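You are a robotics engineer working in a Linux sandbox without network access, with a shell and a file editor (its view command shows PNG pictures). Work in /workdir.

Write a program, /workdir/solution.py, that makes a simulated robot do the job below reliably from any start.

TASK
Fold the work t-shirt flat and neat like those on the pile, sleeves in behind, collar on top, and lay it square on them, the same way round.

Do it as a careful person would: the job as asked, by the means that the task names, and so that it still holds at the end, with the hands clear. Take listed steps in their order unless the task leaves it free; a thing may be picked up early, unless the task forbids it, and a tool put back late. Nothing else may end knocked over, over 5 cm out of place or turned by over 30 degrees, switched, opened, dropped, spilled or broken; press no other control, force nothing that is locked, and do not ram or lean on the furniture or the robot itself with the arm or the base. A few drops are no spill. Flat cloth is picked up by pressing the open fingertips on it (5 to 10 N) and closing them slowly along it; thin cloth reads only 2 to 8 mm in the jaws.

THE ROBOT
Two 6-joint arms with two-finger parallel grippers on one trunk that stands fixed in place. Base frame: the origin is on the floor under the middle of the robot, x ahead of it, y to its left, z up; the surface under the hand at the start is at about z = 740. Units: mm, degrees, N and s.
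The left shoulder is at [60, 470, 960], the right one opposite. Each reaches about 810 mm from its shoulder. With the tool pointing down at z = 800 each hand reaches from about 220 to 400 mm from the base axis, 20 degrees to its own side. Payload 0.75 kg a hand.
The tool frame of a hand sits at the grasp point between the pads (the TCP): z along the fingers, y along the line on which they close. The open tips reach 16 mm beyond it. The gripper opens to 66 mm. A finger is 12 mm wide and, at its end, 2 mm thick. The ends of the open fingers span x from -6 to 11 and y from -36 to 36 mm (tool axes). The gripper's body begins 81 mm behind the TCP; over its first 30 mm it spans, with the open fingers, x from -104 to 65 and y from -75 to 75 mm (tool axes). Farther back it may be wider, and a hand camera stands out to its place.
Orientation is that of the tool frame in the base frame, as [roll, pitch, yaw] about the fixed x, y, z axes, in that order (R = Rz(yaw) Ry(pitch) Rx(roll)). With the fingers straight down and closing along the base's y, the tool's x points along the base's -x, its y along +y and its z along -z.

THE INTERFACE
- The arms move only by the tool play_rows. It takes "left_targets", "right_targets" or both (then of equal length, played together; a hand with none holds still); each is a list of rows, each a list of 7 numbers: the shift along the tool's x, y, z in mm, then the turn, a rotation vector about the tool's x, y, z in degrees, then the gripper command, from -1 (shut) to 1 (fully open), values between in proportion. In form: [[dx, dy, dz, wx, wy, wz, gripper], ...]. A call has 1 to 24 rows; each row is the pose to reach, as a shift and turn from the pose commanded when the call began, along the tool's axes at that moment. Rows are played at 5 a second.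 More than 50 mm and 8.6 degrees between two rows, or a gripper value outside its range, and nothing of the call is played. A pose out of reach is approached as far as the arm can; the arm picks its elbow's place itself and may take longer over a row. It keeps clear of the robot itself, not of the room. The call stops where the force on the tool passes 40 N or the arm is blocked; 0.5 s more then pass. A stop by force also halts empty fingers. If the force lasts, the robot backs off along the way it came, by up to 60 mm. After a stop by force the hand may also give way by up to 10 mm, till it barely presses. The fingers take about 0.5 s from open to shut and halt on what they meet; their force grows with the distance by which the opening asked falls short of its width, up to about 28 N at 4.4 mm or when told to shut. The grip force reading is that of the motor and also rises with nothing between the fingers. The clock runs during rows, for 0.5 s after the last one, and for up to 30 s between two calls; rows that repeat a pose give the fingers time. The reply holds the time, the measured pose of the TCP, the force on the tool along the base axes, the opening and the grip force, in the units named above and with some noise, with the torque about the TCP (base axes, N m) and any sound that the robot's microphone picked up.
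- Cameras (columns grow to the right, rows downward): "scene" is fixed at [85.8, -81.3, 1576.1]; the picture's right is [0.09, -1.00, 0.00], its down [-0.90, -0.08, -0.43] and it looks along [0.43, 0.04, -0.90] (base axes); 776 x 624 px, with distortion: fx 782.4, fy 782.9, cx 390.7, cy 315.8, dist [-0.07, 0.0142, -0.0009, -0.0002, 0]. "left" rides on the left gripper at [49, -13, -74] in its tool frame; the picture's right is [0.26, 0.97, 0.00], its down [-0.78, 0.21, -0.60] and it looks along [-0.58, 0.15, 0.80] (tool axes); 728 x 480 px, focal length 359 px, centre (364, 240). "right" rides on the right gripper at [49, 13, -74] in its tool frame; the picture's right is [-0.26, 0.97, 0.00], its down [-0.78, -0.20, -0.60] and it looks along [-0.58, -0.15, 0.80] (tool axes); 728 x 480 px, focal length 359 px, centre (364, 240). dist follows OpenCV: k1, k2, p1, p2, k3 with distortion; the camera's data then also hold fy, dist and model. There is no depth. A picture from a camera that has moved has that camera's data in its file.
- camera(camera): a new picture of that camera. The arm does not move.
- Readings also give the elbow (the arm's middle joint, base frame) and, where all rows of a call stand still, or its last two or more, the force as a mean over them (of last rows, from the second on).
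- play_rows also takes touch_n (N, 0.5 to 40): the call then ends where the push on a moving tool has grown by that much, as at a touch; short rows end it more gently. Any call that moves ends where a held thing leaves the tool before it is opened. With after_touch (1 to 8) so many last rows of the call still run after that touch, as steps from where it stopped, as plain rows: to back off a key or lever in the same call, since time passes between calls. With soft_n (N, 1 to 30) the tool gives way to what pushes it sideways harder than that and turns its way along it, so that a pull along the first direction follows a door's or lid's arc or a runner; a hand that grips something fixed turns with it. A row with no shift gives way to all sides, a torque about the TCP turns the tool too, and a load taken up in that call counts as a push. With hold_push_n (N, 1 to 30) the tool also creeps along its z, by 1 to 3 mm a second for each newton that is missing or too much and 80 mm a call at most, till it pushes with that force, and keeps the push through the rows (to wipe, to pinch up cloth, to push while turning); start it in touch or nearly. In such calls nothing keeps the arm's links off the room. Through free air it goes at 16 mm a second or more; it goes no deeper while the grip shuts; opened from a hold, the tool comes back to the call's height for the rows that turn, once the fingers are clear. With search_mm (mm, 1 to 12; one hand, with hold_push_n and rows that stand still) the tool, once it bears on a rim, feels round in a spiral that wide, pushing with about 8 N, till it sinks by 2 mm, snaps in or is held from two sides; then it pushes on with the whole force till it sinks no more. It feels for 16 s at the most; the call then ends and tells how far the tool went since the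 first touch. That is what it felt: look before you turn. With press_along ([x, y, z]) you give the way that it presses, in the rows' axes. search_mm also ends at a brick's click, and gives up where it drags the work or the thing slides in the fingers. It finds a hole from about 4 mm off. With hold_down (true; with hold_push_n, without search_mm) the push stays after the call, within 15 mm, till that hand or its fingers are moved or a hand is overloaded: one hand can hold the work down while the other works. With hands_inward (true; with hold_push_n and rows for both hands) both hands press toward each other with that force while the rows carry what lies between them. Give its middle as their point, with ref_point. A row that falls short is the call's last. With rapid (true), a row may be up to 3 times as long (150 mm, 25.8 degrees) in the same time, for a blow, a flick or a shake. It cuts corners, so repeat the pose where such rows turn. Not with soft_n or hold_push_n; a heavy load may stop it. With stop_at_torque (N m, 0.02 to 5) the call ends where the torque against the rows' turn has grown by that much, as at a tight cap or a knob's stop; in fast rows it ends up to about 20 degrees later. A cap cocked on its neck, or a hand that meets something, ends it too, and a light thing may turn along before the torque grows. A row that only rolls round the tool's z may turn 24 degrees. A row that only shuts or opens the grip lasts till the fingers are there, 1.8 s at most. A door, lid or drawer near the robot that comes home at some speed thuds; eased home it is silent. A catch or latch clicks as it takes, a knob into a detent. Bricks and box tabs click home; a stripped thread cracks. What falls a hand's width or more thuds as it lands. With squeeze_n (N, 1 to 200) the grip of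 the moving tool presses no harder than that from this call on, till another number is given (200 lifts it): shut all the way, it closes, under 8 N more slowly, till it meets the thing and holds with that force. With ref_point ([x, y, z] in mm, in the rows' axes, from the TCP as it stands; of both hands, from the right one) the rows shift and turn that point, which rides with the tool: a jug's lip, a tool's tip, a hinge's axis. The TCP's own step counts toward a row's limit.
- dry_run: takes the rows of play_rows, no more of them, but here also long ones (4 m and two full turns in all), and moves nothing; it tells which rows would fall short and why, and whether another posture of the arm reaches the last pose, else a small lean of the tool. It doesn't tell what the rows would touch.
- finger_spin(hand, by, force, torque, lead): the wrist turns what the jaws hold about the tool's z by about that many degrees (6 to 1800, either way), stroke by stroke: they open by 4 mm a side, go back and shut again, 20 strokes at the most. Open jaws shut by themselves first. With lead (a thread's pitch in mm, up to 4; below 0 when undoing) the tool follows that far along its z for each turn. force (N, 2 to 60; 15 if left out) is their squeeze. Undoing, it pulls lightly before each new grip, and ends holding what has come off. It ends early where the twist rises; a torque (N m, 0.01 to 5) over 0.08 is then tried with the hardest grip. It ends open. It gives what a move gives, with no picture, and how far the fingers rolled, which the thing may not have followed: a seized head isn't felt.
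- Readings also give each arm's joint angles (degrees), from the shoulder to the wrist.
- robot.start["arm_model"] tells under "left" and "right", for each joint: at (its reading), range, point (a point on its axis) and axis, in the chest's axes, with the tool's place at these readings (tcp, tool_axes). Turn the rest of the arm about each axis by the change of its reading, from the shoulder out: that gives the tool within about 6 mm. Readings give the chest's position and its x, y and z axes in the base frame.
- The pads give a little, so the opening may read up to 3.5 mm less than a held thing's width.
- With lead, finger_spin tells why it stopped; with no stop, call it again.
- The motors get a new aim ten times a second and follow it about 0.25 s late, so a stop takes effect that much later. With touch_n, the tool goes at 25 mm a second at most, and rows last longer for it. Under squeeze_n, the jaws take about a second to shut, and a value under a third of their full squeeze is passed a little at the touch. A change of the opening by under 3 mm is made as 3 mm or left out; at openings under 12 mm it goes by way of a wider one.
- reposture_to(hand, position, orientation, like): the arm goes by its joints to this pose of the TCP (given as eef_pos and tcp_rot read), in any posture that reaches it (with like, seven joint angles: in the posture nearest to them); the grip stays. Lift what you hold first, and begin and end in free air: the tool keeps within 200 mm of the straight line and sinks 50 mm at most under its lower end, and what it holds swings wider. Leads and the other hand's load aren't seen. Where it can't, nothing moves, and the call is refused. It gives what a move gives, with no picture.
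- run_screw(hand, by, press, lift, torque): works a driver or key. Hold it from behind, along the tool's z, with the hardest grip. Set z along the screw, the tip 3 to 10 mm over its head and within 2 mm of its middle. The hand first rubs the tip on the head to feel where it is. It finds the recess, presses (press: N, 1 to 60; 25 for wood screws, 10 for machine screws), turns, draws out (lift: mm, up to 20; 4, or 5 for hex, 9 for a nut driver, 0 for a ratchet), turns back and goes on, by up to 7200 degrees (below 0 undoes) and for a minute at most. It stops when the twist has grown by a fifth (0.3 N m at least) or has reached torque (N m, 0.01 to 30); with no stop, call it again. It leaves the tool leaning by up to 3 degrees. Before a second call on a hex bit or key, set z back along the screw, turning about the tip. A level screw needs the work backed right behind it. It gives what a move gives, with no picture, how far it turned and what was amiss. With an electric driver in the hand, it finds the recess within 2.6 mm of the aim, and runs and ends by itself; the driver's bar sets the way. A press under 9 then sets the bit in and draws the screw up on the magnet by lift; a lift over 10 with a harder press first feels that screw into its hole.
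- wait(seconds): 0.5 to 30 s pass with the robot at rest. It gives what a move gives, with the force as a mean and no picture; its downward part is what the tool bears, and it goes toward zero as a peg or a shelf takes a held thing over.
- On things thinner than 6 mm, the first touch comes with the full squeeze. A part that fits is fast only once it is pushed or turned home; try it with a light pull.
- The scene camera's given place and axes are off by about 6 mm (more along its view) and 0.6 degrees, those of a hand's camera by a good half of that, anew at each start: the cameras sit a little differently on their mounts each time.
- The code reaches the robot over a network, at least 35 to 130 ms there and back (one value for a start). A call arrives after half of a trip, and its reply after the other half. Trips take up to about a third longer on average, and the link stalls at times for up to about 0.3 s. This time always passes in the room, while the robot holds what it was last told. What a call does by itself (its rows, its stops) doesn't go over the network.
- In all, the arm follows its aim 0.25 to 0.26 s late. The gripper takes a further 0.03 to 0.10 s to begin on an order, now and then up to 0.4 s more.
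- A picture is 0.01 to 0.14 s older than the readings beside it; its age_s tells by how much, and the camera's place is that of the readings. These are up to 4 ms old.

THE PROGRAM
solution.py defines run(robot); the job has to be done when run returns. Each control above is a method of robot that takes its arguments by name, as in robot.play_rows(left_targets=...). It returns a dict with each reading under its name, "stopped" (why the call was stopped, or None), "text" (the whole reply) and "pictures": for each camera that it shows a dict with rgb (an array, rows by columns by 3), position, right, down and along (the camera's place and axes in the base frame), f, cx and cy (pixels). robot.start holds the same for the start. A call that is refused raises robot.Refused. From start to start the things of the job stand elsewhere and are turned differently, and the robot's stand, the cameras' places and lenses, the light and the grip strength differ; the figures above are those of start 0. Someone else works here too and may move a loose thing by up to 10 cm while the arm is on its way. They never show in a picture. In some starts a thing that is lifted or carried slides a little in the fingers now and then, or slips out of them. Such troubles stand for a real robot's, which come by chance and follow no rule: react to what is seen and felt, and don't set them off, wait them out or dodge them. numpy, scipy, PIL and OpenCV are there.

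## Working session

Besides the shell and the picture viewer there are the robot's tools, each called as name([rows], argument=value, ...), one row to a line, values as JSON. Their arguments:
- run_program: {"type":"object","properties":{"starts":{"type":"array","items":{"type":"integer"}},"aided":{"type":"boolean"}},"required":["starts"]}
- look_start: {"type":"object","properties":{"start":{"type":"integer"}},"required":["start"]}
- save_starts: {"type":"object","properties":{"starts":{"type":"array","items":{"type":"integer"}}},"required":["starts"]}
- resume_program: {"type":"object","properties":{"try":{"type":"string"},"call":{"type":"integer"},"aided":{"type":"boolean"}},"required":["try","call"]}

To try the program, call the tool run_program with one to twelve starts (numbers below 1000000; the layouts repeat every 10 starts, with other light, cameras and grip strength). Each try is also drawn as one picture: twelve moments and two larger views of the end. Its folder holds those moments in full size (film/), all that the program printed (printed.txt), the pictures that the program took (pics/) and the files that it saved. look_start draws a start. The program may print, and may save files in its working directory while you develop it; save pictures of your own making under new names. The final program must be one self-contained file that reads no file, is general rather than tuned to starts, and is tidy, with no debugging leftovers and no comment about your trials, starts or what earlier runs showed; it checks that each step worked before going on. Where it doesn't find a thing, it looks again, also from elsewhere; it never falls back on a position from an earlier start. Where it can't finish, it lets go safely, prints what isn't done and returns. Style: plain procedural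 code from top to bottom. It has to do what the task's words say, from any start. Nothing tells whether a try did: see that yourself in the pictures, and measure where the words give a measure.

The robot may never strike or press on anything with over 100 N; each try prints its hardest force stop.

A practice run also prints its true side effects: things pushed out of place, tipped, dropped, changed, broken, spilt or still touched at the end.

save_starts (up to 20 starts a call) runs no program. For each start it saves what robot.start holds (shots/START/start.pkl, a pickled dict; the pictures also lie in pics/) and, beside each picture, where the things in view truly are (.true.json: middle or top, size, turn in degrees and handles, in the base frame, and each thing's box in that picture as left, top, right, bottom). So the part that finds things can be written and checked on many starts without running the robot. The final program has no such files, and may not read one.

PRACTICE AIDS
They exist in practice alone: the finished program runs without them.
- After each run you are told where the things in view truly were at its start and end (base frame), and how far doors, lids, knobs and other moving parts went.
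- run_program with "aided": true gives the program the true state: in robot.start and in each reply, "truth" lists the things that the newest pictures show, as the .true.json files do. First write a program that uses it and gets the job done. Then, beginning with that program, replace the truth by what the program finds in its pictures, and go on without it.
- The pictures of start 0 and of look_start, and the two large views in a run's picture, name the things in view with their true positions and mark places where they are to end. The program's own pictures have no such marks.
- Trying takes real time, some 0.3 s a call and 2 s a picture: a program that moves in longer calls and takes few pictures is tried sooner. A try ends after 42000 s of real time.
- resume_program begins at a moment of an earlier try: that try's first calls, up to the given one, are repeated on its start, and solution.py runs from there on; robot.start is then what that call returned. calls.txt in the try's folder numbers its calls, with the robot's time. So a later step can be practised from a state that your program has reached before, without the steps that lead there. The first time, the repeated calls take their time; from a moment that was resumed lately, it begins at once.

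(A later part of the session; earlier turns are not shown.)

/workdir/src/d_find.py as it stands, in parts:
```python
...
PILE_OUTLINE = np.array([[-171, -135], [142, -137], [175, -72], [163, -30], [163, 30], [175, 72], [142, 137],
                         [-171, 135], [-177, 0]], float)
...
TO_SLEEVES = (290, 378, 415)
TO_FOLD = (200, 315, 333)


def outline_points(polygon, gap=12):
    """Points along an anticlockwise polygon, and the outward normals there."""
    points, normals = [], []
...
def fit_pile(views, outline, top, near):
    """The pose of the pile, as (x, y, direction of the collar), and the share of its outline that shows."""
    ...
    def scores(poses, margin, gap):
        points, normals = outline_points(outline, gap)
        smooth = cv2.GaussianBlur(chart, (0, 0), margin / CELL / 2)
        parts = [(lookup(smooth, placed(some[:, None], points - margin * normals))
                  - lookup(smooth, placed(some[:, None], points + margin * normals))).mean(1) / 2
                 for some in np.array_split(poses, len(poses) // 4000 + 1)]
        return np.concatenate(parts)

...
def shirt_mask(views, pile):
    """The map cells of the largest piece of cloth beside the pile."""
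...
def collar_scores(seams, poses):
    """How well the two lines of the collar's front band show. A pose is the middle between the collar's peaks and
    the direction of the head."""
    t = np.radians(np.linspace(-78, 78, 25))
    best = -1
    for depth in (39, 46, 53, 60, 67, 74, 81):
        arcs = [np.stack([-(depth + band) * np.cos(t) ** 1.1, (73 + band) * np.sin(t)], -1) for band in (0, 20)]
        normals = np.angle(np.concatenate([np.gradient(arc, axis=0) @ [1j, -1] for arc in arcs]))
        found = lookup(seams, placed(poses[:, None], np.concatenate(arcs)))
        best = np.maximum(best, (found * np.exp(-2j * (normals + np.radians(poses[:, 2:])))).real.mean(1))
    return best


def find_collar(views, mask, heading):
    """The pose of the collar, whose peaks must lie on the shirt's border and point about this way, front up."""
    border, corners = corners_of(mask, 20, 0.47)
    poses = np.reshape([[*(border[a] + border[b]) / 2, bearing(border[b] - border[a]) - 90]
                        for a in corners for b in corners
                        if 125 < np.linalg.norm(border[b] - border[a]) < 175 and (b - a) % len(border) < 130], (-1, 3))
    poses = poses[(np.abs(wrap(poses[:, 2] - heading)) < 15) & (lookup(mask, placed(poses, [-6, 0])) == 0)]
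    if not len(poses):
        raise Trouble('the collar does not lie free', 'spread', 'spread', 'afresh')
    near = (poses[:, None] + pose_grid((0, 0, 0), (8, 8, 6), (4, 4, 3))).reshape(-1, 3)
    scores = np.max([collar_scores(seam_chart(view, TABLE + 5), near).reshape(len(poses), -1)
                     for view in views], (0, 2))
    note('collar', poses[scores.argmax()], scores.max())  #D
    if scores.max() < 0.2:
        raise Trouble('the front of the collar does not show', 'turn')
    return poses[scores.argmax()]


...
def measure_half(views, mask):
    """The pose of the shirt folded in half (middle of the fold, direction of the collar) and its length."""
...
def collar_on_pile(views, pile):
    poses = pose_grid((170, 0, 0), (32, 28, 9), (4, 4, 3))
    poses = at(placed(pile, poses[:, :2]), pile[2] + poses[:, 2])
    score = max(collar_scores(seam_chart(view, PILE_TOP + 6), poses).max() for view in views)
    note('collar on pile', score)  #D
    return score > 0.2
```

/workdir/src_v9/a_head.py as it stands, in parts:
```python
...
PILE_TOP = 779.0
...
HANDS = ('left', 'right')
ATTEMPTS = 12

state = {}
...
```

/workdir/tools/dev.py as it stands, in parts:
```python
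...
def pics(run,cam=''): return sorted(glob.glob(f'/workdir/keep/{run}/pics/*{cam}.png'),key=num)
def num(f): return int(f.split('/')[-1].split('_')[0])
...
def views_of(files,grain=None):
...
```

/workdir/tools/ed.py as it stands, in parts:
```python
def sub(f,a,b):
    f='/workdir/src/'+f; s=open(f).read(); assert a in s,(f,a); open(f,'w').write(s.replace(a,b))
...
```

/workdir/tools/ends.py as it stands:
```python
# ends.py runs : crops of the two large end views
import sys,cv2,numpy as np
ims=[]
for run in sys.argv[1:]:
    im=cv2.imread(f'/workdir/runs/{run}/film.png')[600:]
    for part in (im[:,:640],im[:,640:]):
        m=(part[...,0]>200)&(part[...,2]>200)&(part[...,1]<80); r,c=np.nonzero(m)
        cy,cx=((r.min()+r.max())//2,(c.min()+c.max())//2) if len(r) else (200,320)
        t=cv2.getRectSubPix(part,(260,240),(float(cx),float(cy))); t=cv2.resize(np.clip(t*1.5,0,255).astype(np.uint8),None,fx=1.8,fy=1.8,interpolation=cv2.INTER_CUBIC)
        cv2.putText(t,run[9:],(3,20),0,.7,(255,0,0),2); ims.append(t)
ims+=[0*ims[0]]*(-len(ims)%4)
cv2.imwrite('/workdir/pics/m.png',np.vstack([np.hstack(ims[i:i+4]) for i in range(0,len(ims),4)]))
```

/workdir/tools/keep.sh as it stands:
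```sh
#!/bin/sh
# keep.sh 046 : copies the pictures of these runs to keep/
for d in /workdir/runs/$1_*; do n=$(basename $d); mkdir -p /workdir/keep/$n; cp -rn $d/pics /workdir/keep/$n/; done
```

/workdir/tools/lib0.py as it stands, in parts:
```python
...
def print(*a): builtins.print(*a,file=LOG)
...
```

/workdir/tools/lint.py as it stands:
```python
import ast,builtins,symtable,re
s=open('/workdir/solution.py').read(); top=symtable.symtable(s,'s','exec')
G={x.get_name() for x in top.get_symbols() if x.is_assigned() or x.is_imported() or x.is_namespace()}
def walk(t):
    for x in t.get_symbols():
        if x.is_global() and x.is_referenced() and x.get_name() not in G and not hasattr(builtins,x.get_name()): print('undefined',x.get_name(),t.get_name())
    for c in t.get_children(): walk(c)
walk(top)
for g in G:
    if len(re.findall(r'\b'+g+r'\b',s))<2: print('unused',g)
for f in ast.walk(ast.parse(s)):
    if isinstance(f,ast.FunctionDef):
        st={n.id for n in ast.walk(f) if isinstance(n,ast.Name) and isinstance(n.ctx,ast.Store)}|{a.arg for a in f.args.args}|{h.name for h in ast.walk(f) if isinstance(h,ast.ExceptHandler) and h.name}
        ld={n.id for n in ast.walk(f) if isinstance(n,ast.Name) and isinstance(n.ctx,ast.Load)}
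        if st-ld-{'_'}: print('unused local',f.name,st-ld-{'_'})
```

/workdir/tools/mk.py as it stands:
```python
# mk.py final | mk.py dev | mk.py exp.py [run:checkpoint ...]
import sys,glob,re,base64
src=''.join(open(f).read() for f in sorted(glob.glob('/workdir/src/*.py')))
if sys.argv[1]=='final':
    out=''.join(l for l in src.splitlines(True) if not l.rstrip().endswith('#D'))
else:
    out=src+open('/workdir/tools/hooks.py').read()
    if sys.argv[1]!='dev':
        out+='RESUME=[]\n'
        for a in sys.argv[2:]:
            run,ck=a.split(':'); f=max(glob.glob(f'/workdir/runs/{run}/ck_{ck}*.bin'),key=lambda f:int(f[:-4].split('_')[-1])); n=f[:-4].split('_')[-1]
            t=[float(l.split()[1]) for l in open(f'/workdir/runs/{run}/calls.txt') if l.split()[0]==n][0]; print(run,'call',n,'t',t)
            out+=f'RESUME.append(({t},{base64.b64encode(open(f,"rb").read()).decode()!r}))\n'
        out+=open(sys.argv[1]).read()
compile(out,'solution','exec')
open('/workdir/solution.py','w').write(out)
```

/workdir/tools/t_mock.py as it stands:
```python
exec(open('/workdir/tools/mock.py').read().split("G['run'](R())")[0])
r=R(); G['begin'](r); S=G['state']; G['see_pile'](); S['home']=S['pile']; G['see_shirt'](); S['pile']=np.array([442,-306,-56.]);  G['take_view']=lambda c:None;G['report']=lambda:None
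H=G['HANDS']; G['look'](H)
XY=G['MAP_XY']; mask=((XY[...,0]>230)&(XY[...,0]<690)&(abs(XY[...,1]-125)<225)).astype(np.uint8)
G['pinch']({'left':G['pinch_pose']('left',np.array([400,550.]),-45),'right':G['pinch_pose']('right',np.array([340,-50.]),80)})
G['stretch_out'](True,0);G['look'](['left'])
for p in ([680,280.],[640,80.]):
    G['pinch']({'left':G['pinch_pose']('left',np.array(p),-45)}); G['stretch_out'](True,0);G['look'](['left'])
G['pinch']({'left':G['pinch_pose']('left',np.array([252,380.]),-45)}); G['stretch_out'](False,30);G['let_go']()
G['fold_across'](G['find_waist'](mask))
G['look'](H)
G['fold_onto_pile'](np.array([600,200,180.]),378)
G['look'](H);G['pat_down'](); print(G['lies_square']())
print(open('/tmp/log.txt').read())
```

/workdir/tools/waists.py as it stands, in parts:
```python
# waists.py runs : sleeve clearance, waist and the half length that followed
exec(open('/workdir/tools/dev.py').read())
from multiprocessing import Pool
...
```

```bash
cd /workdir && python3 - <<'E'
exec(open('/workdir/tools/ed.py').read())
sub('d_find.py',"for depth in (39, 46, 53, 60, 67, 74, 81):","for depth in (53, 60, 67, 74, 81):")
sub('d_find.py',"if scores.max() < 0.2:","if scores.max() < COLLAR_SHOWS:")
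sub('d_find.py',"return score > 0.2","return score > COLLAR_SHOWS")
sub('d_find.py',"""TO_FOLD = (200, 315, 333)
""","""TO_FOLD = (200, 315, 333)

# The score from which on a collar is taken to show its front.
COLLAR_SHOWS = 0.18
""")
sub('a_head.py','ATTEMPTS = 12','ATTEMPTS = 14')
E
cat > /tmp/c2.py <<'E'
exec(open('/workdir/tools/dev.py').read())
from multiprocessing import Pool
import inspect
new=collar_scores; exec(inspect.getsource(collar_scores).replace('(53,','(39, 46, 53,')); old=collar_scores
def one(run):
  global note,collar_scores
  try:
    F=pics(run); N={num(f):f for f in F if num(f)}; cam=lambda n:N.get(n,'_x.png')[:-4].split('_')[-1]
    checks=[n for n in N if cam(n)=='scene' and cam(n+1)=='right']
    last=checks[-1]; checks=[n for n in checks if n>last-12]
    see=max(n for n in N if n<checks[0] and cam(n)=='scene' and cam(n+2)=='right')
    views_of([N[n] for n in N if n<=4]+[N[n] for n in N if cam(n)=='scene' and see-150<n<=see]); g=state['grain']
    V=views_of([N[see+i] for i in range(3)]+[N[see+4]],g); P,s=fit_pile(V[:3],PILE_OUTLINE,PILE_TOP,np.array([440,-300,-50.])); m=shirt_mask(V,P)
    W=views_of([N[n+i] for n in checks for i in (0,1)],state['grain']); R=[v for v in W if 'right' in v['file']]; out=[]
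    for collar_scores in (new,old):
        L=[]; note=lambda *a:L.append(a); length=measure_half(V,m)[1]; collar_on_pile(R,P); out+=[L[-1][1],L[0][2],length]
    return [round(float(x),2) for x in out]+[run]
  except Exception as e: print(run,repr(e))
R=sorted(filter(None,Pool(2).map(one,sys.argv[1:])))
for r in R[:6]: print(r)
print(len(R),'min half',min(r[1] for r in R),'changed',[r for r in R if abs(r[2]-r[5])>1])
E
timeout 560 python3 /tmp/c2.py $(cd runs; ls -d 059* 06*)
```

```text
063_start163 IndexError('list index out of range')
064_start164 IndexError('list index out of range')
064_start165 IndexError('list index out of range')
[0.25, 0.33, 375.68, 0.27, 0.33, 375.68, '060_start131']
[0.26, 0.42, 364.51, 0.26, 0.42, 364.51, '062_start152']
[0.28, 0.24, 346.32, 0.28, 0.24, 346.32, '061_start143']
[0.28, 0.3, 355.83, 0.28, 0.3, 355.83, '064_start167']
[0.28, 0.34, 356.1, 0.28, 0.34, 356.1, '059_start122']
[0.28, 0.34, 364.86, 0.28, 0.34, 364.86, '060_start133']
55 min half 0.24 changed []
```

```bash
cd /workdir && python3 tools/measure.py 064_start16{6,7,8,9} 064_start17{0,1} | sort; python3 tools/mk.py dev && (timeout 400 python3 tools/t_mock.py 050_start49 2>&1 | tail -3); python3 tools/mk.py final; python3 tools/lint.py; cp solution.py final_065.py; diff final_063.py final_065.py
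```

```text
064_start166 half 361 u (-186, 182) v (-143, 144) size [369 288] v front (-143, 137) mid (-139, 140) rear (-138, 144) pile [ 462. -318.  -56.]
064_start167 half 355 u (-175, 175) v (-133, 143) size [350 277] v front (-133, 143) mid (-133, 139) rear (-133, 138) pile [ 454. -284.  -39.]
064_start168 half 345 u (-176, 171) v (-145, 143) size [347 289] v front (-145, 134) mid (-142, 136) rear (-139, 143) pile [ 444. -306.  -48.]
064_start169 half 363 u (-180, 182) v (-138, 142) size [362 280] v front (-135, 140) mid (-136, 142) rear (-138, 141) pile [ 462. -308.  -61.]
064_start170 half 349 u (-181, 171) v (-141, 132) size [352 274] v front (-141, 132) mid (-139, 132) rear (-137, 130) pile [ 444. -308.  -60.]
064_start171 half 356 u (-191, 177) v (-139, 145) size [369 284] v front (-138, 144) mid (-139, 143) rear (-136, 140) pile [ 434. -310.  -46.]
 #123 t208.1 r [ 430 -350 1300 -150   36   12] err [0 0 0] F [0 0 0] w 66.0 20
 #124 t209.2 r [ 380 -380 1300 -152   37   10] err [0 0 0] F [0 0 0] w 66.0 20

unused run
17c17
< ATTEMPTS = 12
---
> ATTEMPTS = 14
450a451,453
> # The score from which on a collar is taken to show its front.
> COLLAR_SHOWS = 0.18
> 
522c525
<     """Where to pinch an end of the cloth, and the direction from that end into the cloth."""
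---
>     """Where to pinch an end of the cloth and the heading from that end into it, both clear of the platform."""
525c528,532
<     return np.maximum(tip + 22 * way(inward), [252, -np.inf]), inward
---
>     place = tip + 22 * way(inward)
>     clear = MAP_XY[(cv2.erode(mask, disc(5)) > 0) & (MAP_XY[..., 0] >= 252)]
>     if place[0] < 252 and len(clear):
>         place = clear[np.linalg.norm(clear - place, axis=1).argmin()]
>     return np.maximum(place, [252, -np.inf]), inward if place[0] > 275 else np.clip(inward, -42, 42)
572c579
<     for depth in (39, 46, 53, 60, 67, 74, 81):
---
>     for depth in (53, 60, 67, 74, 81):
592,593c599,600
<     if scores.max() < 0.2:
<         raise Trouble('the front of the collar does not show', 'other end')
---
>     if scores.max() < COLLAR_SHOWS:
>         raise Trouble('the front of the collar does not show', 'turn')
684c691
<     return score > 0.2
---
>     return score > COLLAR_SHOWS
1031a1039,1040
>         at_other_cuff = 'right' not in poses and np.linalg.norm(aim('left') - aim('right')) < 565
>         away = away and not at_other_cuff
1175a1185
> #   'turn': lay it flat, and then out long from its left cuff, which brings its other face up
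1179c1189
< END_TO_TAKE = {'heap': [0, 0.2], 'afresh': [0, -3], 'other end': [0, 3]}
---
> END_TO_TAKE = {'heap': [0, 0.2], 'afresh': [0, -3], 'other end': [0, 3], 'turn': [-2, 3]}
1184a1195,1196
>     if remedy == 'turn':
>         spread_out(away=False)
```

View /workdir/pics/m.png

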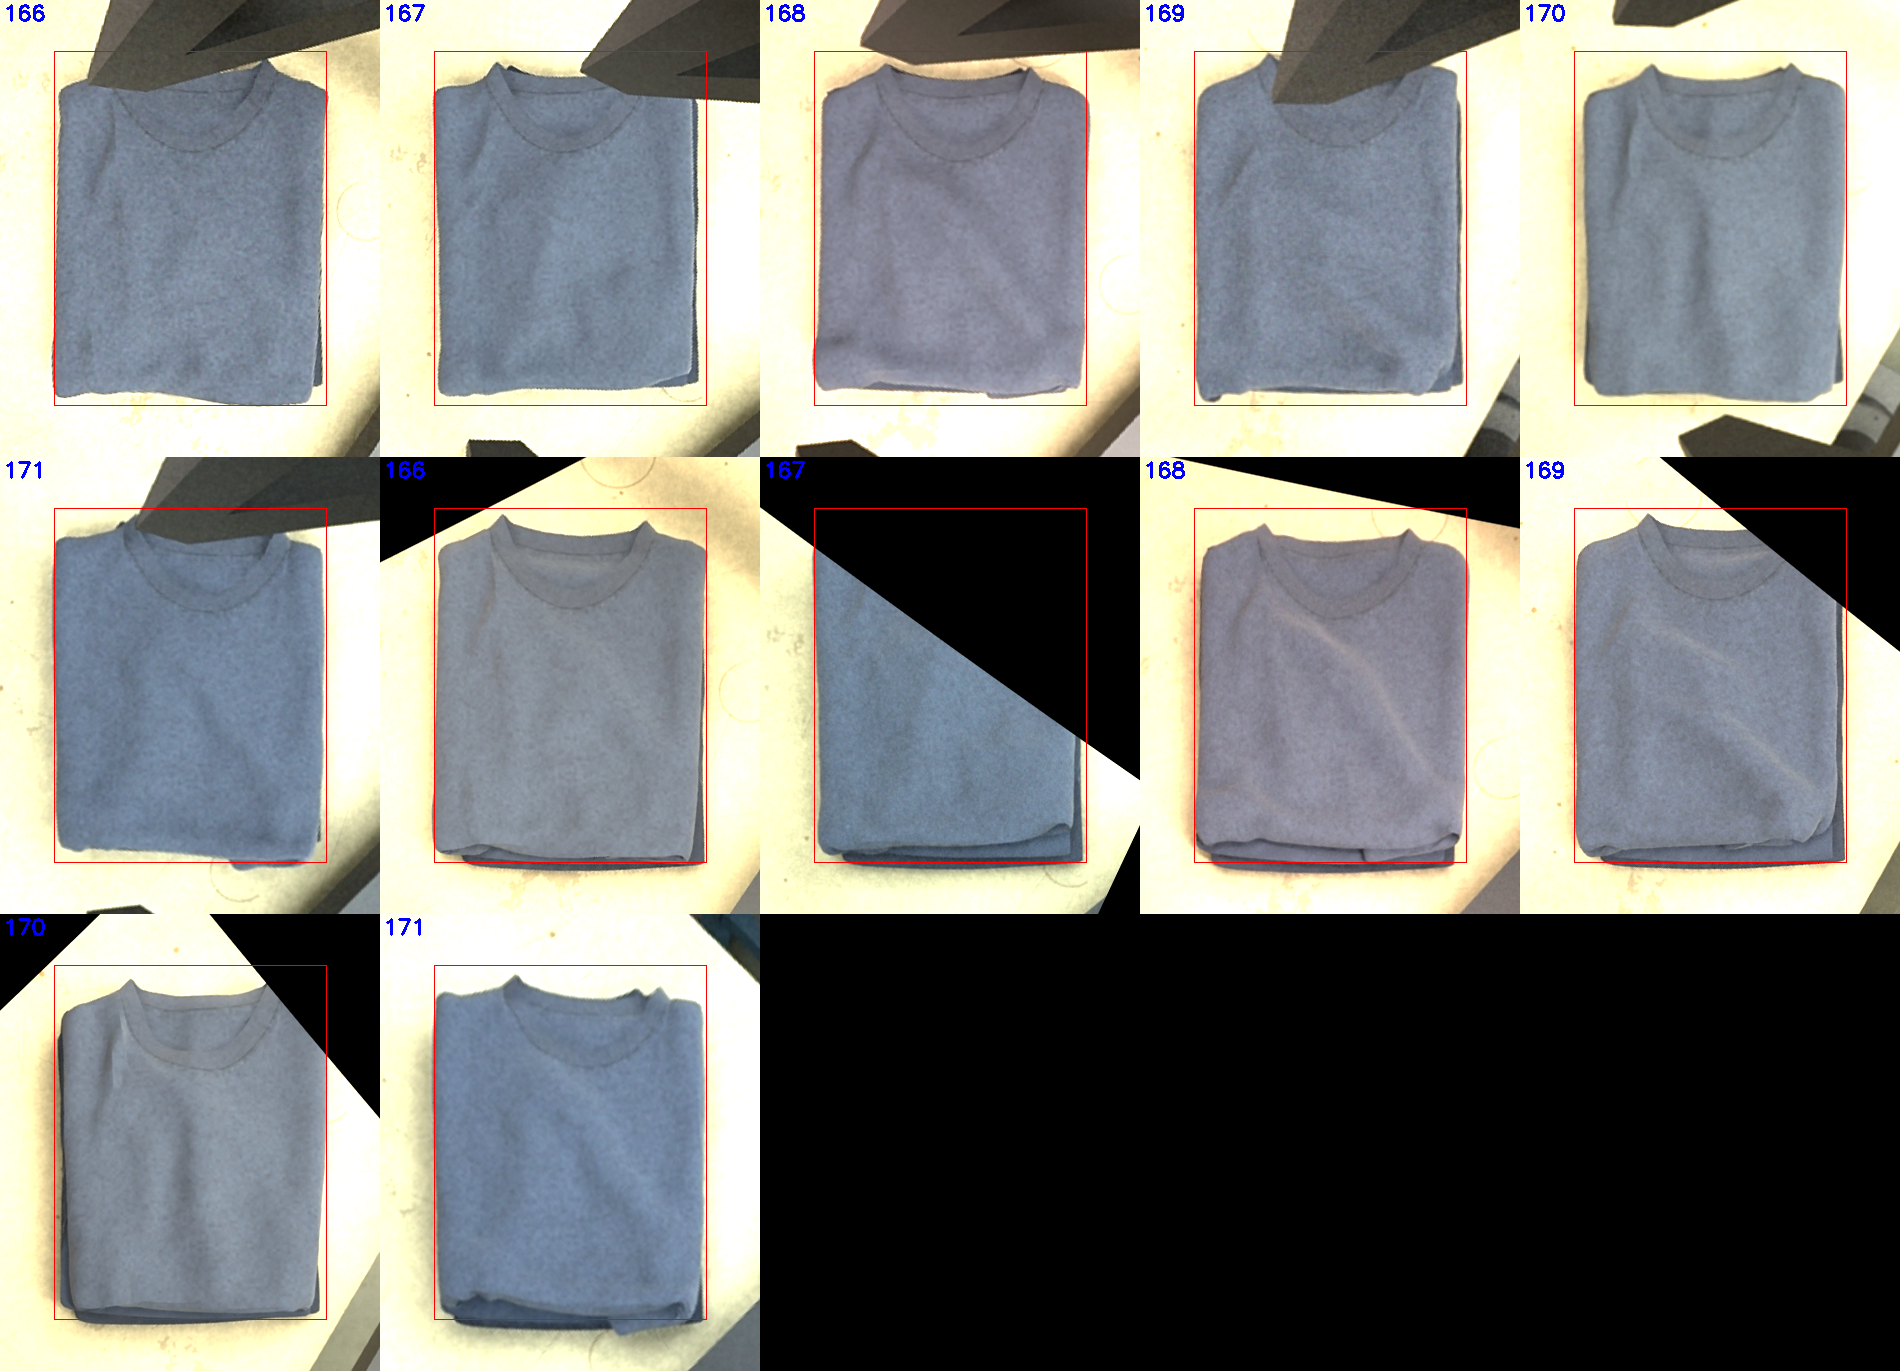

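run_program(starts=[172,173,174,175,176,177,178,179,180,181], aided=false)

```text
start 172: the program ran to its end; ended at 503 s after 279 calls; force stops 0; side effects: none; picture: runs/065_start172/film.png
truly, at the start (base frame, mm): work t-shirt middle [353.0, 138.0, 782.0], its own corners (two of the hem, then the upper outer ends) [[338.0, 200.0, 742.0], [265.0, 161.0, 741.0], [375.0, 69.0, 741.0], [280.0, 273.0, 741.0]], the middle of its top edge [380.0, 136.0, 748.0], 13% lying open; folded work shirt middle [399.0, -308.0, 769.0], turned -74.0 degrees; folded work shirt middle [404.0, -314.0, 749.0], turned -76.0 degrees
truly, at the end (base frame, mm): work t-shirt middle [381.0, -321.0, 791.0], its own corners (two of the hem, then the upper outer ends) [[526.0, -256.0, 781.0], [539.0, -338.0, 781.0], [437.0, -259.0, 780.0], [424.0, -346.0, 789.0]], the middle of its top edge [555.0, -310.0, 783.0], 27% lying open

start 173: the program ran to its end; ended at 423 s after 245 calls; force stops 0; side effects: none; picture: runs/065_start173/film.png
truly, at the start (base frame, mm): work t-shirt middle [439.0, -140.0, 782.0], its own corners (two of the hem, then the upper outer ends) [[433.0, -77.0, 742.0], [355.0, -103.0, 741.0], [450.0, -211.0, 741.0], [388.0, 5.0, 741.0]], the middle of its top edge [466.0, -146.0, 748.0], 13% lying open; folded work shirt middle [491.0, -438.0, 769.0], turned -102.0 degrees; folded work shirt middle [493.0, -444.0, 749.0], turned -105.0 degrees
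truly, at the end (base frame, mm): work t-shirt middle [477.0, -452.0, 790.0], its own corners (two of the hem, then the upper outer ends) [[631.0, -455.0, 781.0], [621.0, -535.0, 781.0], [562.0, -428.0, 780.0], [478.0, -490.0, 788.0]], the middle of its top edge [645.0, -501.0, 781.0], 28% lying open

start 174: the program ran to its end; ended at 481 s after 277 calls; force stops 0; side effects: none; picture: runs/065_start174/film.png
truly, at the start (base frame, mm): work t-shirt middle [444.0, 129.0, 782.0], its own corners (two of the hem, then the upper outer ends) [[434.0, 191.0, 742.0], [358.0, 159.0, 741.0], [460.0, 59.0, 741.0], [382.0, 270.0, 741.0]], the middle of its top edge [471.0, 125.0, 748.0], 13% lying open; folded work shirt middle [452.0, -245.0, 769.0], turned -80.0 degrees; folded work shirt middle [457.0, -244.0, 749.0], turned -82.0 degrees
truly, at the end (base frame, mm): work t-shirt middle [423.0, -262.0, 790.0], its own corners (two of the hem, then the upper outer ends) [[579.0, -187.0, 781.0], [566.0, -268.0, 781.0], [467.0, -193.0, 780.0], [477.0, -281.0, 790.0]], the middle of its top edge [597.0, -245.0, 781.0], 28% lying open

start 175: the program ran to its end; ended at 1598 s after 928 calls; force stops 0; side effects: none; picture: runs/065_start175/film.png
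truly, at the start (base frame, mm): work t-shirt middle [418.0, -7.0, 782.0], its own corners (two of the hem, then the upper outer ends) [[408.0, 55.0, 742.0], [332.0, 23.0, 741.0], [435.0, -77.0, 741.0], [355.0, 133.0, 741.0]], the middle of its top edge [445.0, -11.0, 748.0], 13% lying open; folded work shirt middle [385.0, -465.0, 769.0], turned -87.0 degrees; folded work shirt middle [390.0, -471.0, 749.0], turned -90.0 degrees
truly, at the end (base frame, mm): work t-shirt middle [377.0, -489.0, 790.0], its own corners (two of the hem, then the upper outer ends) [[542.0, -406.0, 781.0], [514.0, -469.0, 781.0], [406.0, -420.0, 783.0], [412.0, -522.0, 789.0]], the middle of its top edge [552.0, -497.0, 782.0], 27% lying open

start 176: the program ran to its end; ended at 326 s after 186 calls; force stops 0; side effects: none; picture: runs/065_start176/film.png
truly, at the start (base frame, mm): work t-shirt middle [414.0, -26.0, 782.0], its own corners (two of the hem, then the upper outer ends) [[418.0, 37.0, 742.0], [336.0, 22.0, 741.0], [415.0, -99.0, 741.0], [384.0, 124.0, 741.0]], the middle of its top edge [440.0, -36.0, 746.0], 13% lying open; folded work shirt middle [403.0, -433.0, 769.0], turned -98.0 degrees; folded work shirt middle [407.0, -444.0, 749.0], turned -101.0 degrees
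truly, at the end (base frame, mm): work t-shirt middle [389.0, -442.0, 790.0], its own corners (two of the hem, then the upper outer ends) [[499.0, -457.0, 781.0], [525.0, -561.0, 781.0], [442.0, -405.0, 780.0], [456.0, -506.0, 792.0]], the middle of its top edge [568.0, -474.0, 781.0], 29% lying open

start 177: the program ran to its end; ended at 534 s after 317 calls; force stops 0; side effects: none; picture: runs/065_start177/film.png
truly, at the start (base frame, mm): work t-shirt middle [376.0, 81.0, 782.0], its own corners (two of the hem, then the upper outer ends) [[364.0, 143.0, 742.0], [289.0, 108.0, 741.0], [395.0, 11.0, 741.0], [310.0, 219.0, 741.0]], the middle of its top edge [404.0, 78.0, 748.0], 13% lying open; folded work shirt middle [405.0, -367.0, 769.0], turned -103.0 degrees
truly, at the end (base frame, mm): work t-shirt middle [391.0, -376.0, 791.0], its own corners (two of the hem, then the upper outer ends) [[547.0, -341.0, 781.0], [536.0, -379.0, 780.0], [471.0, -307.0, 780.0], [407.0, -408.0, 788.0]], the middle of its top edge [565.0, -393.0, 781.0], 27% lying open

start 178: the program ran to its end; ended at 313 s after 182 calls; force stops 0; side effects: none; picture: runs/065_start178/film.png
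truly, at the start (base frame, mm): work t-shirt middle [394.0, -4.0, 782.0], its own corners (two of the hem, then the upper outer ends) [[388.0, 59.0, 742.0], [310.0, 31.0, 741.0], [407.0, -75.0, 741.0], [340.0, 140.0, 741.0]], the middle of its top edge [421.0, -9.0, 748.0], 13% lying open; folded work shirt middle [411.0, -416.0, 769.0], turned -78.0 degrees; folded work shirt middle [416.0, -417.0, 749.0], turned -81.0 degrees
truly, at the end (base frame, mm): work t-shirt middle [383.0, -423.0, 789.0], its own corners (two of the hem, then the upper outer ends) [[517.0, -366.0, 782.0], [521.0, -457.0, 781.0], [454.0, -366.0, 780.0], [423.0, -475.0, 788.0]], the middle of its top edge [570.0, -431.0, 781.0], 29% lying open

start 179: the program ran to its end; ended at 392 s after 225 calls; force stops 0; side effects: none; picture: runs/065_start179/film.png
truly, at the start (base frame, mm): work t-shirt middle [478.0, 14.0, 782.0], its own corners (two of the hem, then the upper outer ends) [[463.0, 76.0, 742.0], [390.0, 38.0, 741.0], [499.0, -55.0, 741.0], [406.0, 150.0, 741.0]], the middle of its top edge [505.0, 12.0, 748.0], 13% lying open; folded work shirt middle [455.0, -424.0, 769.0], turned -100.0 degrees; folded work shirt middle [458.0, -433.0, 749.0], turned -103.0 degrees
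truly, at the end (base frame, mm): work t-shirt middle [431.0, -435.0, 790.0], its own corners (two of the hem, then the upper outer ends) [[571.0, -426.0, 781.0], [544.0, -463.0, 780.0], [504.0, -366.0, 780.0], [466.0, -487.0, 788.0]], the middle of its top edge [607.0, -518.0, 781.0], 28% lying open

start 180: the program ran to its end; ended at 421 s after 238 calls; force stops 0; side effects: none; picture: runs/065_start180/film.png
truly, at the start (base frame, mm): work t-shirt middle [479.0, -78.0, 782.0], its own corners (two of the hem, then the upper outer ends) [[448.0, -24.0, 742.0], [388.0, -80.0, 741.0], [519.0, -139.0, 741.0], [373.0, 32.0, 741.0]], the middle of its top edge [506.0, -73.0, 748.0], 13% lying open; folded work shirt middle [501.0, -427.0, 769.0], turned -69.0 degrees
truly, at the end (base frame, mm): work t-shirt middle [470.0, -437.0, 790.0], its own corners (two of the hem, then the upper outer ends) [[591.0, -298.0, 781.0], [584.0, -367.0, 781.0], [517.0, -344.0, 780.0], [474.0, -461.0, 794.0]], the middle of its top edge [654.0, -402.0, 781.0], 28% lying open

start 181: the program ran to its end; ended at 894 s after 517 calls; force stops 1, the hardest at 49 N; side effects: none; picture: runs/065_start181/film.png
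truly, at the start (base frame, mm): work t-shirt middle [374.0, 172.0, 782.0], its own corners (two of the hem, then the upper outer ends) [[331.0, 218.0, 742.0], [286.0, 149.0, 741.0], [427.0, 123.0, 741.0], [245.0, 254.0, 741.0]], the middle of its top edge [399.0, 183.0, 748.0], 13% lying open; folded work shirt middle [399.0, -268.0, 769.0], turned -80.0 degrees; folded work shirt middle [404.0, -267.0, 749.0], turned -83.0 degrees
truly, at the end (base frame, mm): work t-shirt middle [384.0, -301.0, 791.0], its own corners (two of the hem, then the upper outer ends) [[501.0, -219.0, 781.0], [507.0, -303.0, 781.0], [407.0, -225.0, 780.0], [450.0, -322.0, 789.0]], the middle of its top edge [566.0, -260.0, 781.0], 28% lying open
```

```bash
cd /workdir; tools/keep.sh 065; cat runs/065*/printed.txt; python3 tools/measure.py $(cd runs; ls -d 065*) | sort; cp pics/m.png pics/m1.png; python3 tools/ends.py $(cd runs; ls -d 065*)
```

```text
065_start172 half 356 u (-184, 175) v (-146, 142) size [359 289] v front (-146, 142) mid (-143, 136) rear (-138, 139) pile [ 437. -306.  -49.]
065_start173 half 352 u (-178, 181) v (-151, 144) size [360 295] v front (-151, 135) mid (-147, 133) rear (-140, 144) pile [ 444. -332.  -62.]
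065_start174 half 351 u (-180, 170) v (-139, 147) size [350 287] v front (-139, 147) mid (-135, 141) rear (-135, 140) pile [ 442. -312.  -46.]
065_start175 half 357 u (-189, 175) v (-143, 142) size [364 286] v front (-141, 141) mid (-142, 142) rear (-137, 138) pile [ 436. -296.  -43.]
065_start176 half 365 u (-179, 182) v (-146, 138) size [362 285] v front (-146, 136) mid (-144, 137) rear (-141, 138) pile [ 426. -320.  -63.]
065_start177 half 360 u (-185, 174) v (-136, 139) size [360 276] v front (-135, 139) mid (-136, 138) rear (-136, 138) pile [ 440. -328.  -55.]
065_start178 half 367 u (-182, 181) v (-145, 146) size [364 291] v front (-145, 139) mid (-143, 140) rear (-142, 146) pile [ 448. -308.  -55.]
065_start179 half 373 u (-194, 182) v (-141, 134) size [377 275] v front (-141, 134) mid (-138, 132) rear (-137, 134) pile [ 446. -314.  -60.]
065_start180 half 360 u (-184, 183) v (-143, 137) size [367 280] v front (-143, 136) mid (-140, 135) rear (-140, 137) pile [ 458. -300.  -56.]
065_start181 half 377 u (-195, 180) v (-146, 149) size [376 295] v front (-140, 149) mid (-140, 146) rear (-146, 141) pile [ 450. -332.  -56.]
```

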